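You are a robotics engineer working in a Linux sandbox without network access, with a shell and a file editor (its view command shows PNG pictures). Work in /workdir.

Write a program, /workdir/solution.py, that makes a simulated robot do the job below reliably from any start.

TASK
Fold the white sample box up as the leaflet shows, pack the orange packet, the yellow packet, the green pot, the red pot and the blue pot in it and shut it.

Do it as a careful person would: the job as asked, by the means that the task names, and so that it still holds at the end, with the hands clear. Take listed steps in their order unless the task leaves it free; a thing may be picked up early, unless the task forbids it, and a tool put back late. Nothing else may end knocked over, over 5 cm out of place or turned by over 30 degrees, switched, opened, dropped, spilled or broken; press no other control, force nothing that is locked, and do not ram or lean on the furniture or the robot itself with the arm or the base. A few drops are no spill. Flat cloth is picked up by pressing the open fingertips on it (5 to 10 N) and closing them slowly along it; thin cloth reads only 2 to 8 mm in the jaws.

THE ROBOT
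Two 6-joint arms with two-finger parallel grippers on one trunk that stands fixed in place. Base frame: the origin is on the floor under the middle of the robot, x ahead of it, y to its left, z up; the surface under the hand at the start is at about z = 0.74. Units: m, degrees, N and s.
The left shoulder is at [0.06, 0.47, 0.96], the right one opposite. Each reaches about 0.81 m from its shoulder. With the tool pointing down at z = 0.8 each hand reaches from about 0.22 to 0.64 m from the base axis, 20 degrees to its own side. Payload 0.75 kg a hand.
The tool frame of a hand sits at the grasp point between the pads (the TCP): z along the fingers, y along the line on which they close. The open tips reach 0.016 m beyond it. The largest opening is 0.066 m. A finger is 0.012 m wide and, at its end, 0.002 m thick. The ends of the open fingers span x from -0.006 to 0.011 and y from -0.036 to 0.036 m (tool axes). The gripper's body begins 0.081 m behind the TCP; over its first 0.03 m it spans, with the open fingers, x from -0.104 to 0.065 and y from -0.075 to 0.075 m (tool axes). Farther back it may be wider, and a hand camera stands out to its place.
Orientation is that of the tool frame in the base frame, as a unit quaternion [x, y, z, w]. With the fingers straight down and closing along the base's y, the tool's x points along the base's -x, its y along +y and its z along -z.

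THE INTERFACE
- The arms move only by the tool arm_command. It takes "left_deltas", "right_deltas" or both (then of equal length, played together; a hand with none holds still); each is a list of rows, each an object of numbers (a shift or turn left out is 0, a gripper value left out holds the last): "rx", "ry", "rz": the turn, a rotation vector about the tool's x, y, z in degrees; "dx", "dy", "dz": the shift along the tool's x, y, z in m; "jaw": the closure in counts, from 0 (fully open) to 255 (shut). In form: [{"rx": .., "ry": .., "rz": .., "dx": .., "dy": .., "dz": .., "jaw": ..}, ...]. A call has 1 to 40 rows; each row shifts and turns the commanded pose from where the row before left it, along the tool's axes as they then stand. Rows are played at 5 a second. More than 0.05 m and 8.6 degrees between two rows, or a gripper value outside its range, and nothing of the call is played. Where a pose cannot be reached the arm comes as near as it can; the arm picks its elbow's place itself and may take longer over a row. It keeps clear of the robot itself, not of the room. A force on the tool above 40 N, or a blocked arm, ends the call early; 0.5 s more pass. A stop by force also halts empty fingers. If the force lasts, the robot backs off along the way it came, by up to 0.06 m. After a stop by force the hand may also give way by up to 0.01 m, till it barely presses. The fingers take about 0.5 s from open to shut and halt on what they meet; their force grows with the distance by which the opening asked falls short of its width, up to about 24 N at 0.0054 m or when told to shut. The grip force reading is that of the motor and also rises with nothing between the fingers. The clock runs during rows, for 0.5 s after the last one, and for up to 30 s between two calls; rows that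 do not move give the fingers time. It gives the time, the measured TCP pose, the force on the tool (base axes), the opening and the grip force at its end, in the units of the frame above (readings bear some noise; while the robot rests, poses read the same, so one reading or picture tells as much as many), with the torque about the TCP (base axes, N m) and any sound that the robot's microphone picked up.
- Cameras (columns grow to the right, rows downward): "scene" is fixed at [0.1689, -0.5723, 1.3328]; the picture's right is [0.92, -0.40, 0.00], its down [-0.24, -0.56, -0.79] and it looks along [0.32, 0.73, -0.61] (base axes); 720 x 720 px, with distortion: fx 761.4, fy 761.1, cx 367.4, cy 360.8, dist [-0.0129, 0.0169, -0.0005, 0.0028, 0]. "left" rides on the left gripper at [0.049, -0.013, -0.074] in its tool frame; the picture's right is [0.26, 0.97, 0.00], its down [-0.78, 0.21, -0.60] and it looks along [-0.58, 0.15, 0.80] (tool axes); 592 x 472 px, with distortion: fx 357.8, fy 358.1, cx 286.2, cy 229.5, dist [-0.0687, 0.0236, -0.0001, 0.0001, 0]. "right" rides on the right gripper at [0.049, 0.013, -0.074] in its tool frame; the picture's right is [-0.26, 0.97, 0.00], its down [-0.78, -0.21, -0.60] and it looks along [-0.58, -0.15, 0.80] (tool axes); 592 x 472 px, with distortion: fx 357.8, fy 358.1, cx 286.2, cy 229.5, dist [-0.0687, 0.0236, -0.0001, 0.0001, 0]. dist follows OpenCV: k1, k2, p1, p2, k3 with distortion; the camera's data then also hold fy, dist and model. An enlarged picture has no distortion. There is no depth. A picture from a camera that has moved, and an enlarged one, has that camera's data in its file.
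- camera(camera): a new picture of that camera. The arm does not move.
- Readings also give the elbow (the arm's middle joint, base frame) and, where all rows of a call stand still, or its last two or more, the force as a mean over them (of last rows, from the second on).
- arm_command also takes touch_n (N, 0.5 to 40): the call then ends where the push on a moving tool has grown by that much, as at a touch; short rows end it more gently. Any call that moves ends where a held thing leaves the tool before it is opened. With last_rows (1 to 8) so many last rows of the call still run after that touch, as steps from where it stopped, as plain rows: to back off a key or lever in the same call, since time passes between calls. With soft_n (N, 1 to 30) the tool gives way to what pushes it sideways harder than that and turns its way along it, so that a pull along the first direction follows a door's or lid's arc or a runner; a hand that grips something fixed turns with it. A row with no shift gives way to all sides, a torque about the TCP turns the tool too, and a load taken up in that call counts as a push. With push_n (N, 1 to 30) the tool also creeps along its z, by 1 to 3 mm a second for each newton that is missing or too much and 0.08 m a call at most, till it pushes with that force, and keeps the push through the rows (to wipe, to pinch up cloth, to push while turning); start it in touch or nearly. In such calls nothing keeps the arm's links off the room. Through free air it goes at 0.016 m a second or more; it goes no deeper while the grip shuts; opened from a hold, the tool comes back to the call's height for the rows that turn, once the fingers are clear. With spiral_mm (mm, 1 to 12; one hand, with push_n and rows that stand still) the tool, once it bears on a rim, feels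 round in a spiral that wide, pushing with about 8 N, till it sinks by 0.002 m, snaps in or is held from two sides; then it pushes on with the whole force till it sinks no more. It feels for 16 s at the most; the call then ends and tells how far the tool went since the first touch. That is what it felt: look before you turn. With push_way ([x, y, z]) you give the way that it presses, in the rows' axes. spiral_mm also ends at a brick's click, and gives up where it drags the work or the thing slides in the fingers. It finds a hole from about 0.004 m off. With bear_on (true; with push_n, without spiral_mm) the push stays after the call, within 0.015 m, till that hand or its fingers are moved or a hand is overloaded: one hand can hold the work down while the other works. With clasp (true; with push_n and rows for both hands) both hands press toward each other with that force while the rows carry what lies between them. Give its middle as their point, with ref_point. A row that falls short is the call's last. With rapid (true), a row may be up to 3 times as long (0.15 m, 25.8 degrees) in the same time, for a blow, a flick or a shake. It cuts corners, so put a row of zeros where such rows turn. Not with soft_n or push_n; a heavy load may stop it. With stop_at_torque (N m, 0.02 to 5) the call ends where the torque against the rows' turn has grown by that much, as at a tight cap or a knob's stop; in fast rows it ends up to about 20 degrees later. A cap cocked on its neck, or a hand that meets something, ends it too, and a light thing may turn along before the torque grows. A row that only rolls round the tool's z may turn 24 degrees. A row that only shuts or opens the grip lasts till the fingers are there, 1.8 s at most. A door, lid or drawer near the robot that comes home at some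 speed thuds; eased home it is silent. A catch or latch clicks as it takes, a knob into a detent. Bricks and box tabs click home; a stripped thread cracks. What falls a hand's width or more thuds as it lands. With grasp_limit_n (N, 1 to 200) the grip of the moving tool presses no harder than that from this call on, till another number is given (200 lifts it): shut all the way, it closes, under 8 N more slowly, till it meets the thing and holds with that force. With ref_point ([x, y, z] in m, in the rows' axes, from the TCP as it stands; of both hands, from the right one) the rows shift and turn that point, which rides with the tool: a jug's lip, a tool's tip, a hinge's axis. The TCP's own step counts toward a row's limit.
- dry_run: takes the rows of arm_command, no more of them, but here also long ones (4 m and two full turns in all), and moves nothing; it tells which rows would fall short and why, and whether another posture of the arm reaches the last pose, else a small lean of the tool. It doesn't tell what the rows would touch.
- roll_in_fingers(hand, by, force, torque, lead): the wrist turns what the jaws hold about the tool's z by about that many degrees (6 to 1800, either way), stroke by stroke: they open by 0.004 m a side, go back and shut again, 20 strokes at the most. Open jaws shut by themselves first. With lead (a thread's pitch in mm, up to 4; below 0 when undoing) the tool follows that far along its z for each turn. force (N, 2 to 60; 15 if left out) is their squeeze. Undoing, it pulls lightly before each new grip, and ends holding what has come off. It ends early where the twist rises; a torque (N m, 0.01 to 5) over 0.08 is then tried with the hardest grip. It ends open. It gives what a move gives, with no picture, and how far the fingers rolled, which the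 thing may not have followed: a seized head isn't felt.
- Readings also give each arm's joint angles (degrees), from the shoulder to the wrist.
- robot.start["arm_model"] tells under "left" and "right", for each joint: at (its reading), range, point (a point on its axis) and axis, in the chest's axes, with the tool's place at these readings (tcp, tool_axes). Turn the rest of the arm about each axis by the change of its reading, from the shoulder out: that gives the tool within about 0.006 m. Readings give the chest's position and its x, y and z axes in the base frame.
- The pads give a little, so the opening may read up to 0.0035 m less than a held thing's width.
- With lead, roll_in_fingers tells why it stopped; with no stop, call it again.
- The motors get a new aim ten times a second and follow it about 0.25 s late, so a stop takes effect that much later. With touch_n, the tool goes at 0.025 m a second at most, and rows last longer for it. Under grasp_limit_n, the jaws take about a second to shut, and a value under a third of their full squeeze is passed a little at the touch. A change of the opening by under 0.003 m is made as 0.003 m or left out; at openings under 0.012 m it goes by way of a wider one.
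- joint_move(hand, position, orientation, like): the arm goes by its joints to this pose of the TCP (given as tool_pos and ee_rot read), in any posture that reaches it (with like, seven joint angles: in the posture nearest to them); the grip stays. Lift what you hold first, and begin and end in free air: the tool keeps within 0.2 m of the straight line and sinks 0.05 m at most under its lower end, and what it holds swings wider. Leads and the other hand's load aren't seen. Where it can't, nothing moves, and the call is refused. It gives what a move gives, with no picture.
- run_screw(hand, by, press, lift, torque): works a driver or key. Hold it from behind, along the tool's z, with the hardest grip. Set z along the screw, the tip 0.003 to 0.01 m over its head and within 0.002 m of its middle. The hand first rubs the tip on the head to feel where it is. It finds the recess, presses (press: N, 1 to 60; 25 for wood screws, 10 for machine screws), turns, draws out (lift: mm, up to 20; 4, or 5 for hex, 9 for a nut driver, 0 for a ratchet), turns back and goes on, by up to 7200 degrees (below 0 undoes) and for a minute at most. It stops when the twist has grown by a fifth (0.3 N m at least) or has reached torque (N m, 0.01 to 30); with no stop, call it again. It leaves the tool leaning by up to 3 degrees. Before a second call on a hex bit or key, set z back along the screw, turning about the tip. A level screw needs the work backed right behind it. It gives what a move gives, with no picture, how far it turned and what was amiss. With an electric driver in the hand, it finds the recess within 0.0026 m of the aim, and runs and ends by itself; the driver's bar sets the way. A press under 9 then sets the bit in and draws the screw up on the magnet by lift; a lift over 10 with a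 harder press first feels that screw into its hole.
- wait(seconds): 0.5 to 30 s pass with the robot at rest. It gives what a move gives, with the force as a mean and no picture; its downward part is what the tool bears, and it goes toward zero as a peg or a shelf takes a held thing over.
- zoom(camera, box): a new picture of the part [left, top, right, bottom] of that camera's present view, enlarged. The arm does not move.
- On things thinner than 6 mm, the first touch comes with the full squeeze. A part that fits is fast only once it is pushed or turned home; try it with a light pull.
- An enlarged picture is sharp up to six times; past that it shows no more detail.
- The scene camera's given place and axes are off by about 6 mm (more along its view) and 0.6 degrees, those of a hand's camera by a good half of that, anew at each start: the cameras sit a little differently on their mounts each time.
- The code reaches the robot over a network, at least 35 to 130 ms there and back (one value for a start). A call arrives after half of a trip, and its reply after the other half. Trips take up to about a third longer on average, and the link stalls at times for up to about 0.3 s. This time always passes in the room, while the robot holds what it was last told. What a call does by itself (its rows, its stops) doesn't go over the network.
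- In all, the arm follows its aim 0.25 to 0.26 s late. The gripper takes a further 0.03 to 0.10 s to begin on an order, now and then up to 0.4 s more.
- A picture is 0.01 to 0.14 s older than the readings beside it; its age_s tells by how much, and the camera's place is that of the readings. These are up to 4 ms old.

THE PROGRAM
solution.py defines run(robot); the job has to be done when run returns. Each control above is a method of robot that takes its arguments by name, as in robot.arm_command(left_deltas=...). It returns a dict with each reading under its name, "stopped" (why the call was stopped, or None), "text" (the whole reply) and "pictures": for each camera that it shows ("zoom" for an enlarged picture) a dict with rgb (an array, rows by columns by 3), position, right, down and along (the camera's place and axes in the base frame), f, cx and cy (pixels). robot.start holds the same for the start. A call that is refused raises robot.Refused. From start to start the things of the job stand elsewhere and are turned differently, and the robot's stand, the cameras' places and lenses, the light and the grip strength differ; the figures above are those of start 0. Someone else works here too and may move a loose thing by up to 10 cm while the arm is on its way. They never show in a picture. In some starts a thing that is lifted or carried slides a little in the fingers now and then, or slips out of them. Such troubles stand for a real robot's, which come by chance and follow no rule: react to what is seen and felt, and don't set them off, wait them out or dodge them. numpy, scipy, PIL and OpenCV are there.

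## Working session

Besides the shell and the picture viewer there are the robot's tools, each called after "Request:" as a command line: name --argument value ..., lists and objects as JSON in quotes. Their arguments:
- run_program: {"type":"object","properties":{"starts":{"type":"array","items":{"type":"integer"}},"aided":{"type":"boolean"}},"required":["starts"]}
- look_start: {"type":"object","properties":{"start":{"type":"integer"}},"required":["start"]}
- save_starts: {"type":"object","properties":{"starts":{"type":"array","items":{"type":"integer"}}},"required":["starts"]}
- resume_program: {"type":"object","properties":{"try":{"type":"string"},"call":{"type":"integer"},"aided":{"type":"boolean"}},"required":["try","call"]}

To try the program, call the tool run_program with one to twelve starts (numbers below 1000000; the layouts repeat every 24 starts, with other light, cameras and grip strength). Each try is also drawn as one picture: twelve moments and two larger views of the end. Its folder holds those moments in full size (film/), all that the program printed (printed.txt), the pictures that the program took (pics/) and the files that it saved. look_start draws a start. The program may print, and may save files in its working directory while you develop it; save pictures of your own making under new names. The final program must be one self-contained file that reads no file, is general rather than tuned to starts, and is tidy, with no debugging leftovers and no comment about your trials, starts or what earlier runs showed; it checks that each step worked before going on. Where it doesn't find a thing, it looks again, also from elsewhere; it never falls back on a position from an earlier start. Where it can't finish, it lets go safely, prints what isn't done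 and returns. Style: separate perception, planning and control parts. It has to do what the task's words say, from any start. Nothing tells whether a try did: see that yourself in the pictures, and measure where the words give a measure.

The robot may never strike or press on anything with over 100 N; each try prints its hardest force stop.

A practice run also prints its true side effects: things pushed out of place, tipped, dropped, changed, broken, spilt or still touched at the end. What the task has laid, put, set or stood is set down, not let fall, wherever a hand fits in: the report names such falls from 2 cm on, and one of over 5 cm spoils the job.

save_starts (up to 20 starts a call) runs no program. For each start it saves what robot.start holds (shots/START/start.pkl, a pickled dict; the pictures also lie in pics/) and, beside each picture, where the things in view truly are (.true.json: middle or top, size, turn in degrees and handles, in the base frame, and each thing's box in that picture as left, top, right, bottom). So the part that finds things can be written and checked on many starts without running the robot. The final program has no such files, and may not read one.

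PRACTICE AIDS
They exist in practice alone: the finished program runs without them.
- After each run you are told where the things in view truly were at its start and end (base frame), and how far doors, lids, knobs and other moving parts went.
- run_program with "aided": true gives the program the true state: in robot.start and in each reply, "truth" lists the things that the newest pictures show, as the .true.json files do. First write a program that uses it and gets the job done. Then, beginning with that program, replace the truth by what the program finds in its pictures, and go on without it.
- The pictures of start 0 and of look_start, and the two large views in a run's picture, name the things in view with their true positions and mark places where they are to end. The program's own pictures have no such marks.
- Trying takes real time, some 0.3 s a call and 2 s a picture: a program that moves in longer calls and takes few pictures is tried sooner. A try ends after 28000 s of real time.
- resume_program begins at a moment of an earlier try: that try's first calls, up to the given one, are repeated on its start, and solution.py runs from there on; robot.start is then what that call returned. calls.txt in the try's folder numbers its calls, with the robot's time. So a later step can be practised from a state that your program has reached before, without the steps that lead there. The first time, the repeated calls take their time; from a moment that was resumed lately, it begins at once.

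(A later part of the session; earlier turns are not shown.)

```bash
cd /workdir/p; cat 60_skills.py
```

```text
# ---------------------------------------------------------------------- strokes on the card

class Fold:
    """Strokes that fold a panel up: the inner fingertip stands on its parent, the outer one works its free edge."""

    def __init__(self, arm, straddle, depth, angle):
        self.arm, self.straddle, self.depth, self.angle = arm, straddle, depth, angle
        self.inner = 0.0

    def at(self, roll, width, up=3.0):
        return self.straddle.at(-1, self.inner, up, roll, width)

    def tip(self, finger):
        return apply(inv(self.straddle.crease) @ self.arm.pose, fingertip(finger * self.straddle.outer, self.arm.opening))

    def tell(self, tag):  #dev
        say(self.arm, tag + ' o%.1f' % self.tip(1)[2], self.straddle.crease, -self.straddle.outer)  #dev

    def stand(self, inner, roll, width, force):
        """Sets the inner fingertip on the parent panel, with the outer one beyond the free edge."""
        self.inner = inner
        self.arm.come_down(self.at(roll, width, 17 + self.depth * sin(self.angle)), width, 45)
        self.arm.move(self.at(roll, width, 11), To(), speed=70)
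        self.arm.settle()
        self.arm.touch_down(self.at(roll, width), force)

    def let_go(self, roll):
        width = self.arm.width = self.arm.opening
        self.inner = self.tip(-1)[0]
        self.arm.leave(To(self.at(roll - 2, width + 4), width + 4, push=12), To(self.at(roll - 10, OPEN, 5), OPEN, push=0, rows=3),
                       self.at(5, OPEN, 70))

    def prise(self, tilt, shove, top=24):
        """Lifts a panel that lies flat: the outer fingertip slides in along the table till it meets the edge, and rises with it.

        The tilt sets that fingertip higher; the shove presses it harder on the edge, but may slide the box.
        """
        arm, width, inward = self.arm, min(OPEN, self.depth + 24), -shove * self.straddle.crease[:3, 0]
        self.stand(self.depth + 5 - width, tilt - 2.8, width, 26)
        self.tell('B')  #dev
        for roll in (-2.4, -2.4, -2.4, -2.2, -1.8, -1.3, -0.8):
            arm.move(To(self.at(tilt + roll, arm.opening - 3), arm.width - 3.3, push=arm.bearing_down(27), rows=2), To(), grip=16)
            self.tell('close')  #dev
            if arm.grip > 11:
                break
        self.inner, width = self.tip(-1)[0], arm.opening
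        arm.move(To(self.at(0, width), width - 8, push=arm.push + inward / 2, rows=3), To())
        self.tell('nip')  #dev
        arm.move(To(self.at(3, width), push=arm.bearing_down(27) + inward / 2, rows=2), *[self.at(roll, width) for roll in (6, 10, 14)], swing=15)
        self.tell('roll14')  #dev
        self.inner = self.tip(-1)[0]
        arm.move(*[To(self.at(roll, arm.opening), min(arm.width, width - roll / 3), push=arm.bearing_down(24) * Z) for roll in (19, top)],
                 swing=20, grip=9)
        self.tell('roll24')  #dev
        arm.body.wait(3)
        self.let_go(top)

    def roll_up(self):
        """Takes an edge that stands a little off the table, and rolls the hand over it."""
        arm, reach = self.arm, self.depth * cos(self.angle)
        width = min(OPEN, reach + 24)
        self.stand(reach + 5 - width, -1, width, 28)
        arm.move(To(self.at(-1, width - 6), width - 14, rows=4), To(), speed=25, grip=9)
        self.tell('pinch')  #dev
        for rolls, grip in (((5, 10, 15, 20), 9), ((26, 32), 7), ((39, FULL_ROLL), 5)):
            arm.move(*[To(self.at(roll, arm.opening), max(arm.opening - 10, 8), push=arm.bearing_down(23)) for roll in rolls], swing=20, grip=grip)
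        self.tell('roll46')  #dev
        arm.body.wait(4)
        self.let_go(FULL_ROLL)

    def press_over(self, angle):
        """Draws a raised panel over toward the inner finger, to an angle well past upright, so that it keeps its fold."""
        arm, reach = self.arm, self.depth * cos(self.angle)
        inner = max(-28, reach + 5 - OPEN)
        self.stand(inner, 0, min(OPEN, reach + 16 - inner), 25)
        *way, last = [To(self.at(roll, width), width, rows=2) for roll, width in plan_press(self.depth, inner, self.angle, angle)]
        arm.move(*way, To(), swing=20, grip=24)
        self.tell('way')  #dev
        arm.move(To(push=arm.bearing_down(24)), last, pause(0.6))
        arm.body.wait(10)
        self.tell('to%d w%.1f' % (angle, last.width))  #dev
        arm.leave(To(self.at(FULL_ROLL - 8, 34, 3.5), 34, push=8, rows=5), To(self.at(12, 48, 5), 48, push=0, rows=4), self.at(5, 48, 70))


def pinch(arm, goal, way_in, width=34):
    """Closes the fingers on the card."""
    arm.come_down(way_in, min(width, OPEN), 45)
    arm.move(goal, To(width=0, rows=round(width / 17)), pause(0.6), speed=60, grip=20)
    if not 1 < arm.opening < 8:
        raise Setback("the fingers missed the card")


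def pull(arm, box, distance):
    """Draws the flat blank toward the robot, with the fingertips on its floor."""
    start = box.frame() @ tool_at([0, 0, CARD], pointing_down(-90 * OWN_SIDE[arm.hand]))
    arm.pin(start, OPEN, 17)
    arm.move(pose(-distance * X) @ start, To(), speed=50)
    arm.lift_off()


def haul(arm, start, end, angle):
    """Slides the box over the table by its raised far side."""
    pinch(arm, start.holding(22, angle), start.holding(60, angle))
    arm.move(raised(start.holding(22, angle), 1), raised(end.holding(22, angle), 1), To(), speed=60, swing=12)
    arm.settle()
    arm.leave(To(width=34, rows=3), end.holding(80, angle), grip=FULL_GRIP)


def swing_ear(arm, box, name, top, dwell):
    """Swings an ear in, to an angle well past square, so that it keeps its fold."""
    lean = min(range(4, 21, 2), key=lambda lean: max(ear_strain(arm.hand, box, name, lean), -8) + 0.1 * abs(lean - 8))

    def at(angle, behind=1.5, width=None, height=16):
        width = width or np.clip(9 + (130 - angle) / 4, 9, 18)
        return To(ear_pose(arm.hand, box, name, angle, min(angle, top - 12, 134), lean, height, width, behind), width)

    start, wide = box.angles[name] if box.angles[name] > 20 else -8, 11 + 48 * cos(box.angles[PANELS[name].parent])
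    arm.come_down(at(start, wide, 44, 58).pose, 44, 30)
    arm.move(at(start, wide, 44), at(start, 8), To(), speed=80)
    arm.move(*[at(angle) for angle in np.arange(start + 10, top, 14)], at(top), To(), speed=50)
    arm.body.wait(dwell)
    say(arm, 'top', box.frame())  #dev
    arm.leave(*[at(angle) for angle in np.linspace(top, 85, 4)], at(85, 14, 30), at(85, 14, 30, 85), speed=90)


def crease_front(arm, box):
    """Takes the inner wall by its raised edge, and breaks in the creases of the front wall and the wall's top."""
    straddle = Straddle(arm.hand, box.crease("front wall"))

    def under(out, up):
        return straddle.at(1, out, up, -42, 24)

    def holding(*angles, distance=25):
        return straddle.at(0, *on_inner_wall(angles, distance), sum(angles) - 90, 0)

    arm.come_down(under(111, 14), 24)
    arm.move(under(103, 7), under(83, 7), under(73, 12), under(*on_inner_wall((10, 26, 5), 23, 1.5)), To(), speed=40)
    arm.move(To(holding(16, 27, 5), 0, rows=4), pause(0.6), grip=24)
    say(arm, 'pinch', straddle.crease)  #dev
    if arm.opening < 1:
        raise Setback("the fingers missed the inner wall")
    arm.move(*[holding(angle, 28, 6) for angle in (30, 45, 60, 75)], pause(1), swing=25, speed=80)
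    arm.move(holding(62, 40, 9), holding(48, 55, 12), holding(36, 72, 15), holding(26, 90, 16), pause(2), swing=25, speed=60)
    say(arm, 'bend', straddle.crease)  #dev
    arm.leave(holding(40, 50, 3), To(width=30, rows=2), holding(40, 50, 3, distance=80), speed=70, grip=FULL_GRIP)


def roll_in(arm, box):
    """Pushes the front wall up, rolls the inner wall down over the ears and squeezes both together. Tells whether they met."""
    straddle = Straddle(arm.hand, box.crease("front wall"))
    angles = np.array([box.angles[name] for name in FRONT])

    def pushing(out, up):
        return straddle.at(-1, out, up, -45, 51)

    def tell(tag):  #dev
        say(arm, tag, straddle.crease, -straddle.outer)  #dev
    arm.travel(pushing(*on_inner_wall(angles, 75, 30)), 51)
    arm.move(pushing(*on_inner_wall(angles, 33, 18)), To(), speed=GENTLY)
    arm.settle()
    arm.move(pushing(*on_inner_wall(angles + [3, 2, 1], 33, 3.5)), pushing(*on_inner_wall((56, 58, 3), 28, 3.5)), pushing(-5, 72), To(), speed=60)
    tell('push')  #dev
    for way in (((-11, 66, 2), (-14, 60, 5), (-15, 55, 7), (-15, 52, 9)), ((-15, 56, 3), (-15, 52, 9), (-15, 55, 4))):
        arm.move(*[To(pushing(out, up), push=push, rows=3) for out, up, push in way], To(), speed=30)
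        tell('press')  #dev
    for inner, outer, push, firmly in (((-14, 55), (10, 21), 2, False), ((-21, 55), (5, 21), 2, True), ((-30, 55), (1, 21), 2, True),
                                       ((-32, 50), (1, 21), 6, False), ((-32, 42), (1, 21), 7, True), ((-31, 32), (2, 19), 6, False),
                                       ((-31, 21), (3, 14), 5, False)):
        arm.move(To(*straddle.spanning(inner, outer), push=arm.push * [1, 1, 0] - push * Z, rows=2), To(), speed=30)
        if firmly:
            arm.insist(12, straddle.crease[:3, :2].T, 1.5)
        tell('%d,%d' % inner)  #dev
    return seat_tabs(arm, box)


def seat_tabs(arm, box):
    """Squeezes the front wall and the inner wall together, and draws the tabs down into their slots. Tells whether the walls met."""
    straddle = Straddle(arm.hand, box.crease("front wall"))
    for _ in range(3):
        arm.move(To(straddle.at(1, 2.5, 16, 0, 31), 31, push=0, rows=3), To(), speed=30)
        arm.insist(14, tolerance=2, tries=3)
        say(arm, 'ready', straddle.crease, -straddle.outer)  #dev
        arm.move(*[To(straddle.at(1, 1.5, up, 0, width), width, rows=3) for up, width in ((13, 24), (13, 18), (15, 12))],
                 To(straddle.at(1, 1.5, 17, 0, 9), 0, push=0, rows=4), pause(1.2), grip=FULL_GRIP)
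        say(arm, 'squeeze', straddle.crease)  #dev
        if arm.opening < 11:
            break
    doubled = 5 < arm.opening < 11
    if doubled:
        arm.move(To(straddle.at(1, 1.5, 10, 0, 9), push=6, rows=6), To(), grip=10)
        say(arm, 'slide', straddle.crease)  #dev
        arm.bear_down(24)
        say(arm, 'slide', straddle.crease)  #dev
    arm.move(To(push=0, rows=3), To(width=30, rows=3))
    arm.leave(straddle.at(0, -3.5, 75, 0, 0), grip=FULL_GRIP)
    say(arm, 'away', straddle.crease)  #dev
    return doubled


def press_tabs_home(arm, box):
    """Presses on the top of the doubled wall."""
    goal = box.frame() @ tool_at([0, PANELS["front wall"].hinge[1] - 5, 51], pointing_down(-90), np.array([2.5, 0, 16]))
    arm.come_down(raised(goal, 12), 10, 18)
    arm.touch_down(goal, 29)
    say(arm, 'down', box.frame())  #dev
    arm.lift_off(30)


def crease_back(arm, box):
    """Lifts the lid by its flap, so that the back wall takes a fold and the lid stays a little off the table."""
    start, resting = box.angles["back wall"], box.angles["flap"]

    def holding(angle, flap=None, radius=24):
        flap = 88 - min(0.7 * (angle - start), 42) if flap is None else flap
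        return Straddle(arm.hand, box.changed({"back wall": angle}).crease("flap"), -50, 24).holding(radius, flap)

    top = max(angle for angle in range(50, 76, 5) if angle == 50 or strain(arm.hand, holding(angle)) < 5)
    pinch(arm, holding(start), holding(start, radius=50), 34 + 60 * abs(cos(resting)))
    arm.move(*[holding(angle) for angle in np.linspace(start + 10, top, 7)], pause(1), speed=80)
    say(arm, 'lift%d' % top, box.frame())  #dev
    arm.leave(holding(50, 60), holding(28, resting), To(width=30, rows=2), holding(28, resting, 80), speed=80, grip=FULL_GRIP)


def bring_lid_over(arm, box):
    """Gets the fingers under the lid, pushes the back wall up and the lid over, till the wings are in the box."""
    way = [from_behind(box, apply(box.frame(), [0, v, z]), 55) for v, z in ((-317, 200), (-317, 70), (-287, 40), (-247, 28))]
    arm.travel(way[0], 50)
    arm.move(*way[1:], To(), speed=GENTLY)
    if box.angles["lid"] < 30:
        raising = [on_lid(box, angle, (angle - 25) / 5.5, 120) for angle in (25, 45, 60, 75, 89)]
        closing = [on_lid(box, 90, 24, 110), on_lid(box, 90, 39, 92, 50)]
    else:  # a lid that has its fold is left free, so that its wings ride over the ears
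        raising = [on_lid(box, angle, 0, -8) for angle in (45, 60, 75, 89)]
        closing = [on_lid(box, 76, 0, -2), on_lid(box, 76, 55, 16, outside=5), on_lid(box, 76, 55, 76, 46, 3)]
    arm.move(*raising, To(), speed=70)
    say(arm, 'up', box.frame())  #dev
    arm.body.wait(25)
    arm.move(*closing, on_lid(box, 90, 50, 76, 46), To(), speed=50)
    say(arm, 'ajar', box.frame())  #dev


def tuck_flap(body, box):
    """The left hand leaves the front wall and guides the flap in behind it, while the right one brings the lid down."""
    left, right = body["left"], body["right"]

    def guiding(v, z):
        return from_front(box, v, z, 36, -6)

    left.move(To(push=0, rows=2), from_front(box, 83, 56, 42, 8), from_front(box, 112, 66, 42, 8), To(), speed=60)
    body.move(left=[guiding(105, 80), To()], right=[on_lid(box, 90, 58, 68, 42), on_lid(box, 90, 65, 62, 40), To()], speed=40)
    left.settle()
    right.insist(10)
    glance(left, '65', box)  #dev
    left.move(guiding(64, 80), To(), speed=30)
    left.insist(8)
    glance(left, 'push', box)  #dev
    for angle, v, z in ((73, 65, 69), (81, 66, 65)):
        body.move(left=[guiding(v, z), To()], right=[on_lid(box, 90, angle, 60, 40), To()], speed=20)
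        right.insist(14)
        glance(left, str(angle), box)  #dev
    left.leave(To(guiding(100, 75), push=0), guiding(130, 130), speed=60)


def press_lid_home(arm, box, dwell):
    """Presses the lid down from just above, and holds it while its creases set."""
    arm.move(To(on_lid(box, 90, 90, 60, 40), push=14, rows=6), To(), speed=20)
    say(arm, 'home', box.frame())  #dev
    arm.body.wait(dwell)
    arm.leave(To(push=0, rows=2), on_lid(box, 90, 90, 60, 40, 70), speed=60)
    say(arm, 'off', box.frame())  #dev


# ------------------------------------------------------------------------ carrying the goods

GOODS_GRIP = 7


def reach_for(arm, carry):
    """Brings the open fingers to just above the item."""
    arm.move(To(raised(carry.pose_at(carry.item), 24), carry.opening), To(), speed=GENTLY)
    arm.settle()


def take(arm, carry):
    goal = carry.pose_at(carry.item)
    arm.move(goal, To(), speed=35)
    arm.settle(2.5, 2)
    if arm.miss()[2] < -5:
        raise Setback("the fingers came down on something")
    arm.move(To(width=carry.width - 14, rows=4), pause(1), grip=GOODS_GRIP)
    say(arm, 'take %d' % carry.width, carry.item.frame)  #dev
    if not carry.width - 6 < arm.opening < carry.width + 4 + carry.skew / 2:
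        raise Setback(f"the fingers missed the {carry.item.name}")


def deliver(arm, carry, height):
    """Carries the item at that height above the table, sets it down and draws the fingers out."""
    goal, held = raised(carry.pose_at(carry.goal), -arm.miss()[2]), arm.opening

    def check():
        if arm.opening < min(held, carry.width) - 4:
            raise Setback(f"the {carry.item.name} slipped")

    arm.move(within_reach(arm.hand, raised(arm.goal, height)), speed=100, carrying=True)
    check()
    arm.travel(within_reach(arm.hand, raised(goal, height)), None)
    arm.settle(2.5, carrying=True)
    check()
    arm.move(raised(goal, 7), To(), speed=40, carrying=True)
    arm.settle(carrying=True)
    arm.move(raised(goal, -1.5), To(), speed=25, carrying=True)
    say(arm, 'set', carry.goal.frame)  #dev
    check()
    arm.leave(To(width=min(arm.opening + 8, OPEN), rows=2), pause(0.4), raised(goal, 30), within_reach(arm.hand, raised(goal, 70)), speed=80)
```

```bash
cd /workdir/p; cat 70_job.py 90_dev.py
```

```text
# =====================================================================================
# The job
# =====================================================================================

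class Job:
    """The steps of the leaflet. Each looks first, does what is still lacking, and looks again."""

    def __init__(self, robot):
        self.body = Body(robot)
        self.box, self.place = None, None
        self.unsure = {}  # creases that were worked on since the last look, each with the span it may lie in
        self.items = {}
        self.stowed = set()  # items that were set down in the box, and were seen to lie well there

    def steps(self):
        return [("find the blank", self.survey), ("fold up the far side", self.fold_far_side),
                ("make room", self.make_room), ("fold up the near side", self.fold_near_side),
                ("fold in the back ears", self.fold_back_ears), ("fold in the front ears", self.fold_front_ears),
                ("fold and lock the front wall", self.lock_front), ("fold up the wings and the flap", self.fold_lid_edges),
                ("draw the box near", self.draw_near), ("pack the packets and the pots", self.pack), ("shut the lid", self.shut)]

    @property
    def locked(self):
        return self.body.clicks >= 2

    # ---------------------------------------------------------------------------- looking

    def park(self, *hands):
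        for hand in hands:
            if np.linalg.norm(self.body[hand].goal - PARK[hand]) > 1:
                self.body[hand].travel(PARK[hand])

    def survey(self):
        """Finds the flat blank, and calibrates both arms on it."""
        sightings, box = [], Box((360, 60, 0))
        self.park("right", "left")
        for hand in HANDS:
            arm, side = self.body[hand], OWN_SIDE[hand]
            for x, y, height in ((370, 250, 340), (330, 120, 340), (420, 330, 300)):
                view = arm.view_from(viewpoint(hand, (x, y * side, TABLE + height), (370, (y - 220) * side, TABLE)))
                found = best_place([view], best_place([view], Box((360, 60, 0)), 240, 90, 12), 24, 8, 4)
                if Sighting(hand, arm.joints, arm.mount, view, found).fit.shows_box():
                    break
            else:
                raise Setback("the blank is not to be seen")
            box = box if sightings else found
            for goal in survey_poses(hand, box):
                view = arm.view_from(goal)
                sighting = Sighting(hand, arm.joints, arm.mount, view, best_place([view], box, 48, 8, 6))
                print('   sighting', hand, sighting.fit.good.sum(), '%.2f' % sighting.fit.share(sighting.fit.on_table))  #dev
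                if sighting.fit.shows_box() and sighting.fit.share(sighting.fit.on_table) > 0.75:
                    sightings.append(sighting)
            self.park(hand)
        errors, place, misfit = calibrate(sightings, box.place)
        print('misfit %.2f' % misfit, place, *errors.values(), sep='\n   ')  #dev
        if misfit > 2.5 or any(sum(s.hand == hand for s in sightings) < 5 for hand in HANDS):
            raise Setback("the views of the blank disagree")
        for hand in HANDS:
            self.body[hand].errors = errors[hand]
        self.box = Box(place)
        self.place = work_place(self.box) + NEAR_SIDE_ROOM
        gauge(self)  #dev

    def look(self, hand, eye, target, least=1):
        """Brings the estimate of the box up to date, with further views from elsewhere if need be. Gives the last view."""
        dev_mark(self)  #dev
        views = []
        for swing, height in ((0, 250), (45, 260), (-45, 300)):
            aim = apply(self.box.frame(), [target + turn(Z, swing) @ np.subtract(eye, target) * [1, 1, 0] + height * Z, target])
            views.append(self.body[hand].view_from(viewpoint(hand, *aim)))
            fit, doubtful = track(views, self.box, self.unsure)
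            if not fit.shows_box():
                views = views[-1:]
                fit, doubtful = track(views, self.box, self.unsure, 130, 30, 8)
            seen(self, hand, views, fit, doubtful)  #dev
            if fit.shows_box():
                self.box = self.box.changed(place=fit.box.place)
                if len(views) >= (3 if doubtful else least):
                    self.box, self.unsure = fit.box.changed(LOCKED if self.locked else {}), {}
                    return views[-1]
        raise Setback("the box is not clearly seen")

    def note_items(self, view):
        found = {name: find_item(view, name, self.box) for name in HUES}
        found = {name: item for name, item in found.items() if item and well_seen(view, item)}
        self.items |= found
        seen_items(self, found, view)  #dev
        return found

    def search(self, names):
        """Looks over the table till all these items are found."""
        missing = set(names) - set(self.items)
        for x, y in ((540, 230), (540, 80), (540, -70), (540, -220), (400, 200), (400, 50), (400, -100), (400, -250),
                     (640, 150), (640, -150), (500, 350), (280, 150), (280, -150)):
            if missing:
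                hand = "left" if y > 0 else "right"
                self.park(OTHER[hand])
                eye = np.array([x, y, TABLE + 270]) + 130 * unit((SHOULDER[hand] - [x, y, 0]) * [1, 1, 0])
                missing -= set(self.note_items(self.body[hand].view_from(viewpoint(hand, eye, (x, y, TABLE)))))
        if missing:
            raise Setback("not to be seen: " + ", ".join(missing))

    def others(self, name):
        return [item for item in self.items.values() if item.name != name]

    # ---------------------------------------------------------------------------- folding

    def fold_up(self, name, want, hands):
        """Works on a crease till its panel stays up at about the wanted angle."""
        prisings, overfold = zip(itertools.cycle((0, 0.6, -0.6)), itertools.cycle((1, 4, 7, 5))), None
        most = 146 if name.endswith("side") else 160  # any farther, a side would bend its ears back
        for _ in range(12):
            hand = plan_fold(self.box, name, hands, self.items.values())[0].hand
            self.park(OTHER[hand])
            self.look(hand, *crease_watch(hand, name))
            angle = self.box.angles[name]
            if angle > want - 5:
                return
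            if name != "far side" and self.bring_to_place(8 if angle < 7 else 16, 6):
                continue
            fold = Fold(self.body[hand], plan_fold(self.box, name, [hand], self.items.values())[0], PANELS[name].depth, max(angle, 0))
            print(name, hand, 'along %d lean %d' % (fold.straddle.along, fold.straddle.lean))  #dev
            if angle < 7:
                self.unsure[name] = (-5, 30)
                fold.prise(*next(prisings))
            elif angle < 30:
                self.unsure[name] = (angle - 15, 75)
                fold.roll_up()
            else:
                self.unsure[name] = (angle - 15, 110)
                overfold = overfold + want - angle if overfold and angle > 55 else want / 0.65 + 11
                fold.press_over(min(overfold, most))
        raise Setback(f"the {name} does not stay up")

    def fold_far_side(self):
        self.search(HUES)
        distance = plan_pull(self.box, self.items.values()) if self.box.angles["far side"] < 7 else 0
        if distance:
            self.park("right")
            pull(self.body["left"], self.box, distance)
            self.box = self.box.changed(place=self.box.place - [distance, 0, 0])
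        self.fold_up("far side", 82, HANDS)

    def make_room(self):
        """Moves items off the work place, and slides the box there."""
        for _ in range(12):
            item = max(self.items.values(), key=lambda item: item.point[0] if overlap(item, self.place) > 0 else 0)
            if overlap(item, self.place) <= 0:
                self.bring_to_place(6, 2.5)
                return
            spot = spot_aside(item, self.place, self.others(item.name))
            self.carry(plan_shifting(item, self.box, self.others(item.name), dict.fromkeys(HANDS, [spot])), 10)
        raise Setback("the work place does not get clear")

    def bring_to_place(self, tolerance, askew, place=None):
        """Slides the box to a place, by default the work place, unless it is near enough. Tells whether it was moved."""
        place = self.place if place is None else place
        for hauls in range(4):
            if np.linalg.norm(self.box.place[:2] - place[:2]) < tolerance and abs(self.box.place[2] - place[2]) < askew:
                return hauls > 0
            start, end = plan_haul(self.box, place)
            print('haul', start.hand, start.along, start.lean, self.box.place, place)  #dev
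            self.park(OTHER[start.hand])
            self.look(start.hand, *crease_watch(start.hand, "far side"))
            start, end = plan_haul(self.box, place)
            self.park(OTHER[start.hand])
            self.unsure["far side"] = (55, 110)
            haul(self.body[start.hand], start, end, self.box.angles["far side"])
            self.box = self.box.changed(place=place)
            self.look(start.hand, *crease_watch(start.hand, "far side"))
        raise Setback("the box does not come to the work place")

    def fold_near_side(self):
        self.fold_up("near side", 82, ["left"])
        if self.box.angles["far side"] < 76:
            self.fold_up("far side", 82, HANDS)
        self.place[0] = WORK_X

    def fold_ear(self, hand, name, want, top, dwell, pin):
        """One hand swings an ear in, while the other holds the box down."""
        arm, holder = self.body[hand], self.body[OTHER[hand]]
        watch = (0, 190 * OWN_SIDE[hand], 0), (0, 90 * OWN_SIDE[hand], 20)
        for stroke in range(5):
            if self.box.angles[name] >= want and name not in self.unsure:
                return holder.lift_off() if holder.push.any() else None
            if not holder.push.any():
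                self.bring_to_place(12, 5, ear_place(hand, self.box, name, self.place))
                self.park(holder.hand)
                self.look(hand, *watch)
                if self.box.angles[name] >= want:
                    return
                holder.pin(self.box.frame() @ pin, OPEN)
                say(holder, 'pin', self.box.frame())  #dev
            angle = self.box.angles[name]
            self.unsure[name] = (angle - 20, 120)
            swing_ear(arm, self.box, name, top + 4 * stroke, dwell)
            self.look(hand, *watch)
        raise Setback(f"the {name} does not stay in")

    def fold_back_ears(self):
        v = 110 if self.box.angles["front wall"] < 10 else 25
        for name in ("near back ear", "far back ear"):
            self.fold_ear("right", name, 85, 153, 25, tool_at([0, v, CARD], pointing_down(90, 20, -90)))

    def fold_front_ears(self):
        for name in ("far front ear", "near front ear"):
            self.fold_ear("left", name, 58, 122, 3, tool_at([0, -135, CARD], pointing_down(-90, 20, 90)))

    def look_at_front(self):
        """Sees how the front's three creases stand. Tells whether the wall stands doubled."""
        watch = (0, 190, 0), (0, 90, 20)
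        if sum(self.box.angles[name] for name in FRONT) > 255:
            try:
                self.look("left", *watch, least=2)
                return True
            except Setback:
                self.box = self.box.changed({name: 82 if name.endswith("side") else 74 for name in LOCKED})
                self.unsure |= {"front wall": (25, 70), "wall top": (45, 75), "inner wall": (0, 75)}
        self.look("left", *watch, least=1 + (len(self.unsure) > 1))
        return False

    def lock_front(self):
        """Raises the front wall, rolls the inner wall down and presses its tabs home, till both have clicked."""
        arm, holder = self.body["left"], self.body["right"]
        self.park("right")
        for attempt in range(14):
            if self.locked:
                self.box, self.unsure = self.box.changed(LOCKED), {}
                return
            doubled = self.look_at_front()
            angles = [self.box.angles[name] for name in FRONT]
            if angles[0] < 25 and not holder.push.any() and self.bring_to_place(10, 6):
                continue
            edge = on_inner_wall(angles, PANELS["inner wall"].depth)
            if angles[0] < 20 and edge[1] < 15:
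                fold = Fold(arm, Straddle("left", self.box.crease("wall top")), PANELS["wall top"].depth, 8 * (edge[1] > 3.5))
                self.unsure |= {"wall top": (-2.5, 50)}
                fold.roll_up() if fold.angle else fold.prise((0, 0.6, -0.6)[attempt % 3], 0, 31)
                continue
            if not doubled and not holder.push.any():
                holder.pin(self.box.frame() @ tool_at([0, -45, CARD], pointing_down(0, 40, 90)), 0, 23)
                say(holder, 'pin', self.box.frame())  #dev
            if angles[0] < 25:
                self.unsure |= {"front wall": (0, 60), "wall top": (10, 70)}
                crease_front(arm, self.box)
                continue
            before, self.box = self.box, self.box.changed(LOCKED | {"wall top": 74, "inner wall": 105})
            if doubled:
                arm.come_down(Straddle("left", before.crease("front wall")).at(1, 8, 30, 0, 33), 33, 50)
            doubled = seat_tabs(arm, before) if doubled else roll_in(arm, before)
            if doubled and not self.locked:
                press_tabs_home(arm, before)
            if holder.push.any():
                holder.lift_off()
            self.park("right")
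        raise Setback("the front wall does not lock")

    def fold_lid_edges(self):
        for name, want in (("near wing", 92), ("far wing", 92), ("flap", 70)):  # a springy flap keeps the lid shut
            self.fold_up(name, want, ["right"])
        self.unsure |= dict.fromkeys(("far back ear", "near back ear"), (60, 115))
        self.fold_back_ears()

    # ---------------------------------------------------------------------------- packing

    def carry(self, carry, height):
        """Takes an item, after a last look at it from close by, and sets it down where planned."""
        if carry is None:
            raise Setback("an item is out of reach")
        arm, item = self.body[carry.hand], carry.item
        print('carry', item.name, carry.hand, 'offset %d lean %d cost %.0f' % (carry.offset, carry.lean, carry.cost), item.point, '->', apply(inv(self.box.frame()), carry.goal.point), '%.0f' % wrap(carry.goal.yaw + carry.offset))  #dev
        self.park(OTHER[carry.hand])
        overhead = look_pose(carry.hand, carry.pose_at(item))
        for last_look in (False, True):
            view = arm.view_from(overhead)
            self.items.pop(item.name, None)
            found = self.note_items(view).get(item.name) or (item if still_there(view, item) else None)
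            if found is None:
                return self.search([item.name])
            turned = 0 if item.round else (found.yaw - item.yaw + 90) % 180 - 90
            if np.linalg.norm(found.point - item.point) > 6 or abs(turned) > 8:
                return
            carry.item = Item(item.name, found.point, item.yaw + turned)
            reach_for(arm, carry)
            view = arm.view()
            keep(view, 'hover', truth=self.body.reply.get('truth'), box=(self.box.place, self.box.angles))  #dev
            if last_look or still_there(view, carry.item):
                break
        self.items.pop(item.name, None)
        take(arm, carry)
        deliver(arm, carry, height)
        self.items[item.name] = carry.goal
        if packed(self.box, carry.goal):
            self.stowed.add(item.name)

    def look_inside(self):
        """Sees where the items in the box lie; those that are not seen there count as not found."""
        missing = set(self.stowed)
        self.park("right")
        for eye in ((0, 70, 0), (-70, 20, 0), (50, 60, 0)):
            missing -= set(self.note_items(self.look("left", eye, (0, 0, 0))))
            if not missing:
                break
        self.items = {name: item for name, item in self.items.items() if name not in missing}
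        self.stowed = {name for name in self.stowed - missing if packed(self.box, self.items[name], -2)}

    def draw_near(self):
        self.place[0] = PACKING_X
        self.bring_to_place(6, 2.5)
        self.items = {}

    def pack(self):
        for _ in range(20):
            self.look_inside()
            if len(self.stowed) == len(HUES):
                return
            self.search(HUES)
            state = self.box, self.items.values(), self.stowed
            self.carry(plan_next_carry(*state) or plan_tidying(*state), 60)
        raise Setback("the items do not all get into the box")

    # --------------------------------------------------------------------------- shutting

    def look_at_lid(self):
        """Sees how the lid stands. After it was pushed over, goods in sight tell that it has sprung open."""
        if self.box.angles["back wall"] < 45:
            self.park("left")
            return self.look("right", (-110, -140, 0), (0, -150, 20))
        self.park("right")
        self.body.wait(15)
        view = self.body["left"].view_from(viewpoint("left", *apply(self.box.frame(), [(-20, 140, 280), (0, 20, 20)])))
        if any(item and packed(self.box, item, -30) for item in (find_item(view, name, self.box) for name in HUES)):
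            self.box, self.unsure = Box(self.box.place, self.box.angles | SPRUNG, ["back wall"]), {}
            return self.look("left", (0, 190, 0), (0, 60, 20))
        self.box, self.unsure = self.box.changed(SHUT), {"back wall": (80, 90), "lid": (60, 95)}
        return self.look("left", (-120, 130, 0), (40, 20, 40), least=2)

    def shut(self):
        """Brings the lid over and tucks its flap in, till it is seen to stay down by itself."""
        left, right = self.body["left"], self.body["right"]
        for _ in range(7):
            self.look_at_lid()
            box = self.box
            back, lid = (box.angles[name] for name in BACK)
            if back + lid > 177.5:
                return self.park("left")
            if back + lid > 168:
                self.park("left")
                right.come_down(on_lid(box, back, lid, 60, 40, 8), 50, 50)
            else:
                self.park("right")
                left.pin(from_front(box, 77, 51, 42, 8), 40, 24 if lid < 30 else 16)
                say(left, 'pin', self.box.frame())  #dev
                if back < 12:
                    self.unsure |= {"back wall": (0, 45), "flap": (40, 105)}
                    crease_back(right, box)
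                    left.lift_off()
                    continue
                self.box = box.changed(SPRUNG)
                bring_lid_over(right, box)
                tuck_flap(self.body, box)
            press_lid_home(right, box, 20)
        raise Setback("the lid does not stay shut")

    # ------------------------------------------------------------------------- recovering

    def let_go(self):
        """Opens the fingers a little and lifts both hands clear."""
        for arm in self.body.arms.values():
            for _ in range(3):
                try:
                    height = max(0, TABLE + 150 - arm.goal[2, 3])
                    arm.leave(To(width=min(arm.opening + 12, OPEN), push=0, rows=3), within_reach(arm.hand, raised(arm.goal, height)),
                              speed=80, grip=FULL_GRIP)
                    break
                except Setback:
                    continue

    def attempt(self, step, tries=7):
        """Takes a step up again after a setback. Returns what kept it from being done, if anything."""
        for _ in range(tries):
            try:
                step()
                return None
            except Setback as setback:
                trouble = str(setback)
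                print('SETBACK', self.body.calls, trouble[:200])  #dev
                dev_setback()  #dev
                self.let_go()
        return trouble


def run(robot):
    job = Job(robot)
    steps = job.steps()
    steps = dev_begin(job, steps)  #dev
    for number, (name, step) in enumerate(steps):
        trouble = job.attempt(step)
        if trouble:
            print(f"Stopped, because {trouble}. Not done: " + "; ".join(name for name, _ in steps[number:]))
            return
        dev_step(job, step)  #dev
    print("The box is folded, packed and shut.")

import pickle, json, os, sys, time, glob
np.set_printoptions(suppress=True,linewidth=200,precision=2)
TN={'left side':'far side','right side':'near side','left front ear':'far front ear','right front ear':'near front ear','left back ear':'far back ear','right back ear':'near back ear','lid flap':'flap','left lid wing':'far wing','right lid wing':'near wing'}
SHORT={'far side':'SF','near side':'SN','far front ear':'EFF','near front ear':'ENF','far back ear':'EFB','near back ear':'ENB','front wall':'FW','wall top':'WT','inner wall':'IW','back wall':'BW','lid':'LID','flap':'FL','far wing':'WF','near wing':'WN'}
DEV=dict(n=0,gauge=np.eye(4),resume=None,stop=None,t0=time.time())
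def debug_reply(b,name):
    extra=[l for l in b.reply['text'].split('\n') if not l.startswith(('t:','left_','right_','chest','stops so')) and 'joints allow' not in l]
    if extra and name=='arm_command' and not (len(extra)==1 and 'left the tool' in extra[0]): print('   TEXT',b.calls,[e[:200] for e in extra])
def true_parts(reply):
    return {TN.get(t['name'][17:],t['name'][17:]) or 'floor':t for t in reply.get('truth') or [] if t['name'].startswith('white sample box') and 'inside' not in t['name']}
def true_box(reply,prior):
    P=true_parts(reply); box=prior.changed({k:t['now'] for k,t in P.items() if 'now' in t})
    if 'floor' not in P: return box
    f=P['floor']; p0=np.array([f['centre'][0]*1000,f['centre'][1]*1000,wrap(f['yaw']-180)])
    PV={'lid':(0,-129.5),'flap':(0,-282.5),'front wall':(0,81.5),'back wall':(0,-81.5),'wall top':(0,129.6),'inner wall':(0,136.4),'far side':(101.5,0),'near side':(-101.5,0)}
    def res(p):
        b=box.changed(place=p); out=[p-p0]
        for k,uv in PV.items():
            if k in P: out.append(apply(b.frame(k),[*uv,1.5])[:2]-np.array(P[k]['pivot'][:2])*1000)
        return np.concatenate(out)
    return box.changed(place=least_squares(res,p0).x)
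def angles_text(reply):
    P=true_parts(reply); f=P.get('floor')
    tab=' tab%s'%on_inner_wall([P[k]['now'] for k in FRONT],50).round(1) if all(k in P for k in FRONT) and P['inner wall']['now']>60 and P['wall top']['now']<88 else ''
    return tab+' '.join('%s=%.0f'%(SHORT[k],t['now']) for k,t in P.items() if 'now' in t and abs(t['now'])>1.5)+(' @%.0f,%.0f,%.0f,%.0f'%(f['centre'][0]*1000,f['centre'][1]*1000,f['centre'][2]*1000-740,wrap(f['yaw']-180))+(' tilt%d'%f['tilt'] if f['tilt'] else '') if f else '')
def say(a,tag,F,side=0):
    R=F[:3,:3].T
    print('  . %-8s'%tag,a.hand[0],'tip',apply(inv(F)@a.pose,fingertip(side,a.opening)).round(1),'miss',(R@a.miss()).round(0),'F',(R@a.force).round(0),'w%.1f g%.0f'%(a.opening,a.grip),angles_text(a.body.reply))
def keep(view,tag,**k):
    DEV['n']+=1; name='%03d_%s'%(DEV['n'],tag); cv2.imwrite('s'+name+'.jpg',view.shot['rgb'][:,:,::-1])
    shot={k:v for k,v in view.shot.items()}; shot['rgb']=cv2.imencode('.png',shot['rgb'])[1]
    pickle.dump(dict(shot=shot,pose=view.pose,gauge=DEV['gauge'],**k),open('v'+name+'.pkl','wb')); return name
def glance(a,tag,box):
    keep(a.view(),'g'+tag,truth=a.body.reply.get('truth'),box=(box.place,box.angles))
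    for h in HANDS: say(a.body[h],tag,box.frame())
def gauge(job):
    if 'floor' in true_parts(job.body.robot.start):
        t=true_box(job.body.robot.start,job.box); DEV['gauge']=job.box.frame()@inv(t.frame()); print('gauge',job.box.place-t.place)
def seen(job,hand,views,fit,doubtful):
    r=job.body.reply; P=true_parts(r); t=true_box(r,fit.box); G=DEV['gauge']@t.frame(); tp=np.r_[G[:2,3],bearing(G[:,0])]
    name=keep(views[-1],'look',truth=r.get('truth'),box=(job.box.place,job.box.angles),unsure=dict(job.unsure),nviews=len(views))
    print('LOOK',name[:3],hand[0],'m%d'%DEV['mark'],fit.good.sum(),'%.2f'%fit.share(fit.on_table),'' if fit.shows_box() else 'LOST',fit.box.place.round(0),'err',(fit.box.place-tp).round(1) if 'floor' in P else '',
          ' '.join('%s%s=%.0f(%s)'%('*?'[k in doubtful] if k in job.unsure else '',SHORT[k],fit.box.angles[k],'%.0f'%t.angles[k] if k in P else '-') for k in CREASES if k in job.unsure or abs(fit.box.angles[k]-t.angles[k])>4))
def seen_items(job,found,view):
    T={t['name']:t for t in job.body.reply.get('truth') or []}; out=[]
    name=keep(view,'items',truth=job.body.reply.get('truth'),box=(job.box.place,job.box.angles))
    for n,it in found.items():
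        out.append('%s %s'%(n[0],it.point[:2].round(0))+(' err %s%s'%((it.point-apply(DEV['gauge'],1000*np.array(T[n]['centre'])))[:2].round(1),'' if it.round else ' %.0f'%(wrap(2*(it.yaw-T[n]['yaw']))/2)) if n in T else ''))
    print('  items',name[:3],' | '.join(out))
def dev_setback():
    DEV['setbacks']=DEV.get('setbacks',0)+1
    if DEV['setbacks']>DEV.get('most',5) or DEV['mark']>1350: raise RuntimeError('enough')
def dev_state(job):
    b=job.body
    return dict(arms={h:{k:v for k,v in b[h].__dict__.items() if k!='body'} for h in HANDS},calls=b.calls,clicks=b.clicks,box=(job.box.place,job.box.angles),place=job.place,unsure=job.unsure,gauge=DEV['gauge'],items={n:(i.point,i.yaw) for n,i in job.items.items()},stowed=job.stowed)
def dev_mark(job):
    if job.body.calls>1500: raise RuntimeError('too long')
    DEV['mark']=job.body.calls; pickle.dump(dev_state(job),open('m%d.%s.pkl'%(job.body.calls,DEV['last']),'wb'))
def dev_begin(job,steps):
    names=[s.__name__ for _,s in steps]; DEV['last']='none'
    if DEV['resume']:
        c=[]
        for f in sorted(glob.glob('/workdir/runs/*/*.pkl')):
            name=os.path.basename(f).split('.')[-2]
            if name in names and f>'/workdir/runs/071':
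                st=pickle.load(open(f,'rb')); c.append((round(sum(np.abs(st['arms'][h]['reading']-job.body[h].reading).sum() for h in HANDS),1),-len(c),f,name,st))
        d,_,f,name,st=min(c); print('resume',f,d); DEV['last']=name
        for h in HANDS: job.body[h].__dict__.update(st['arms'][h])
        job.body.calls=st['calls']; job.body.clicks=st['clicks']; job.box=Box(*st['box']); job.place=st['place']; job.place[1]=max(job.place[1],15); job.unsure=st['unsure']; DEV['gauge']=st['gauge']
        job.items={n:Item(n,*k) for n,k in st['items'].items()}
        job.stowed=st.get('stowed',set()); steps=steps[names.index(name)+1:]
    if DEV['stop']: steps=steps[:[s.__name__ for _,s in steps].index(DEV['stop'])+1]
    return steps
def dev_step(job,step):
    b=job.body; DEV['last']=step.__name__
    pickle.dump(dev_state(job),open(step.__name__+'.pkl','wb'))
    print('== DONE',step.__name__,'call',b.calls,'t %.0f real %.0f'%(b.reply.get('t',0),time.time()-DEV['t0']))
```

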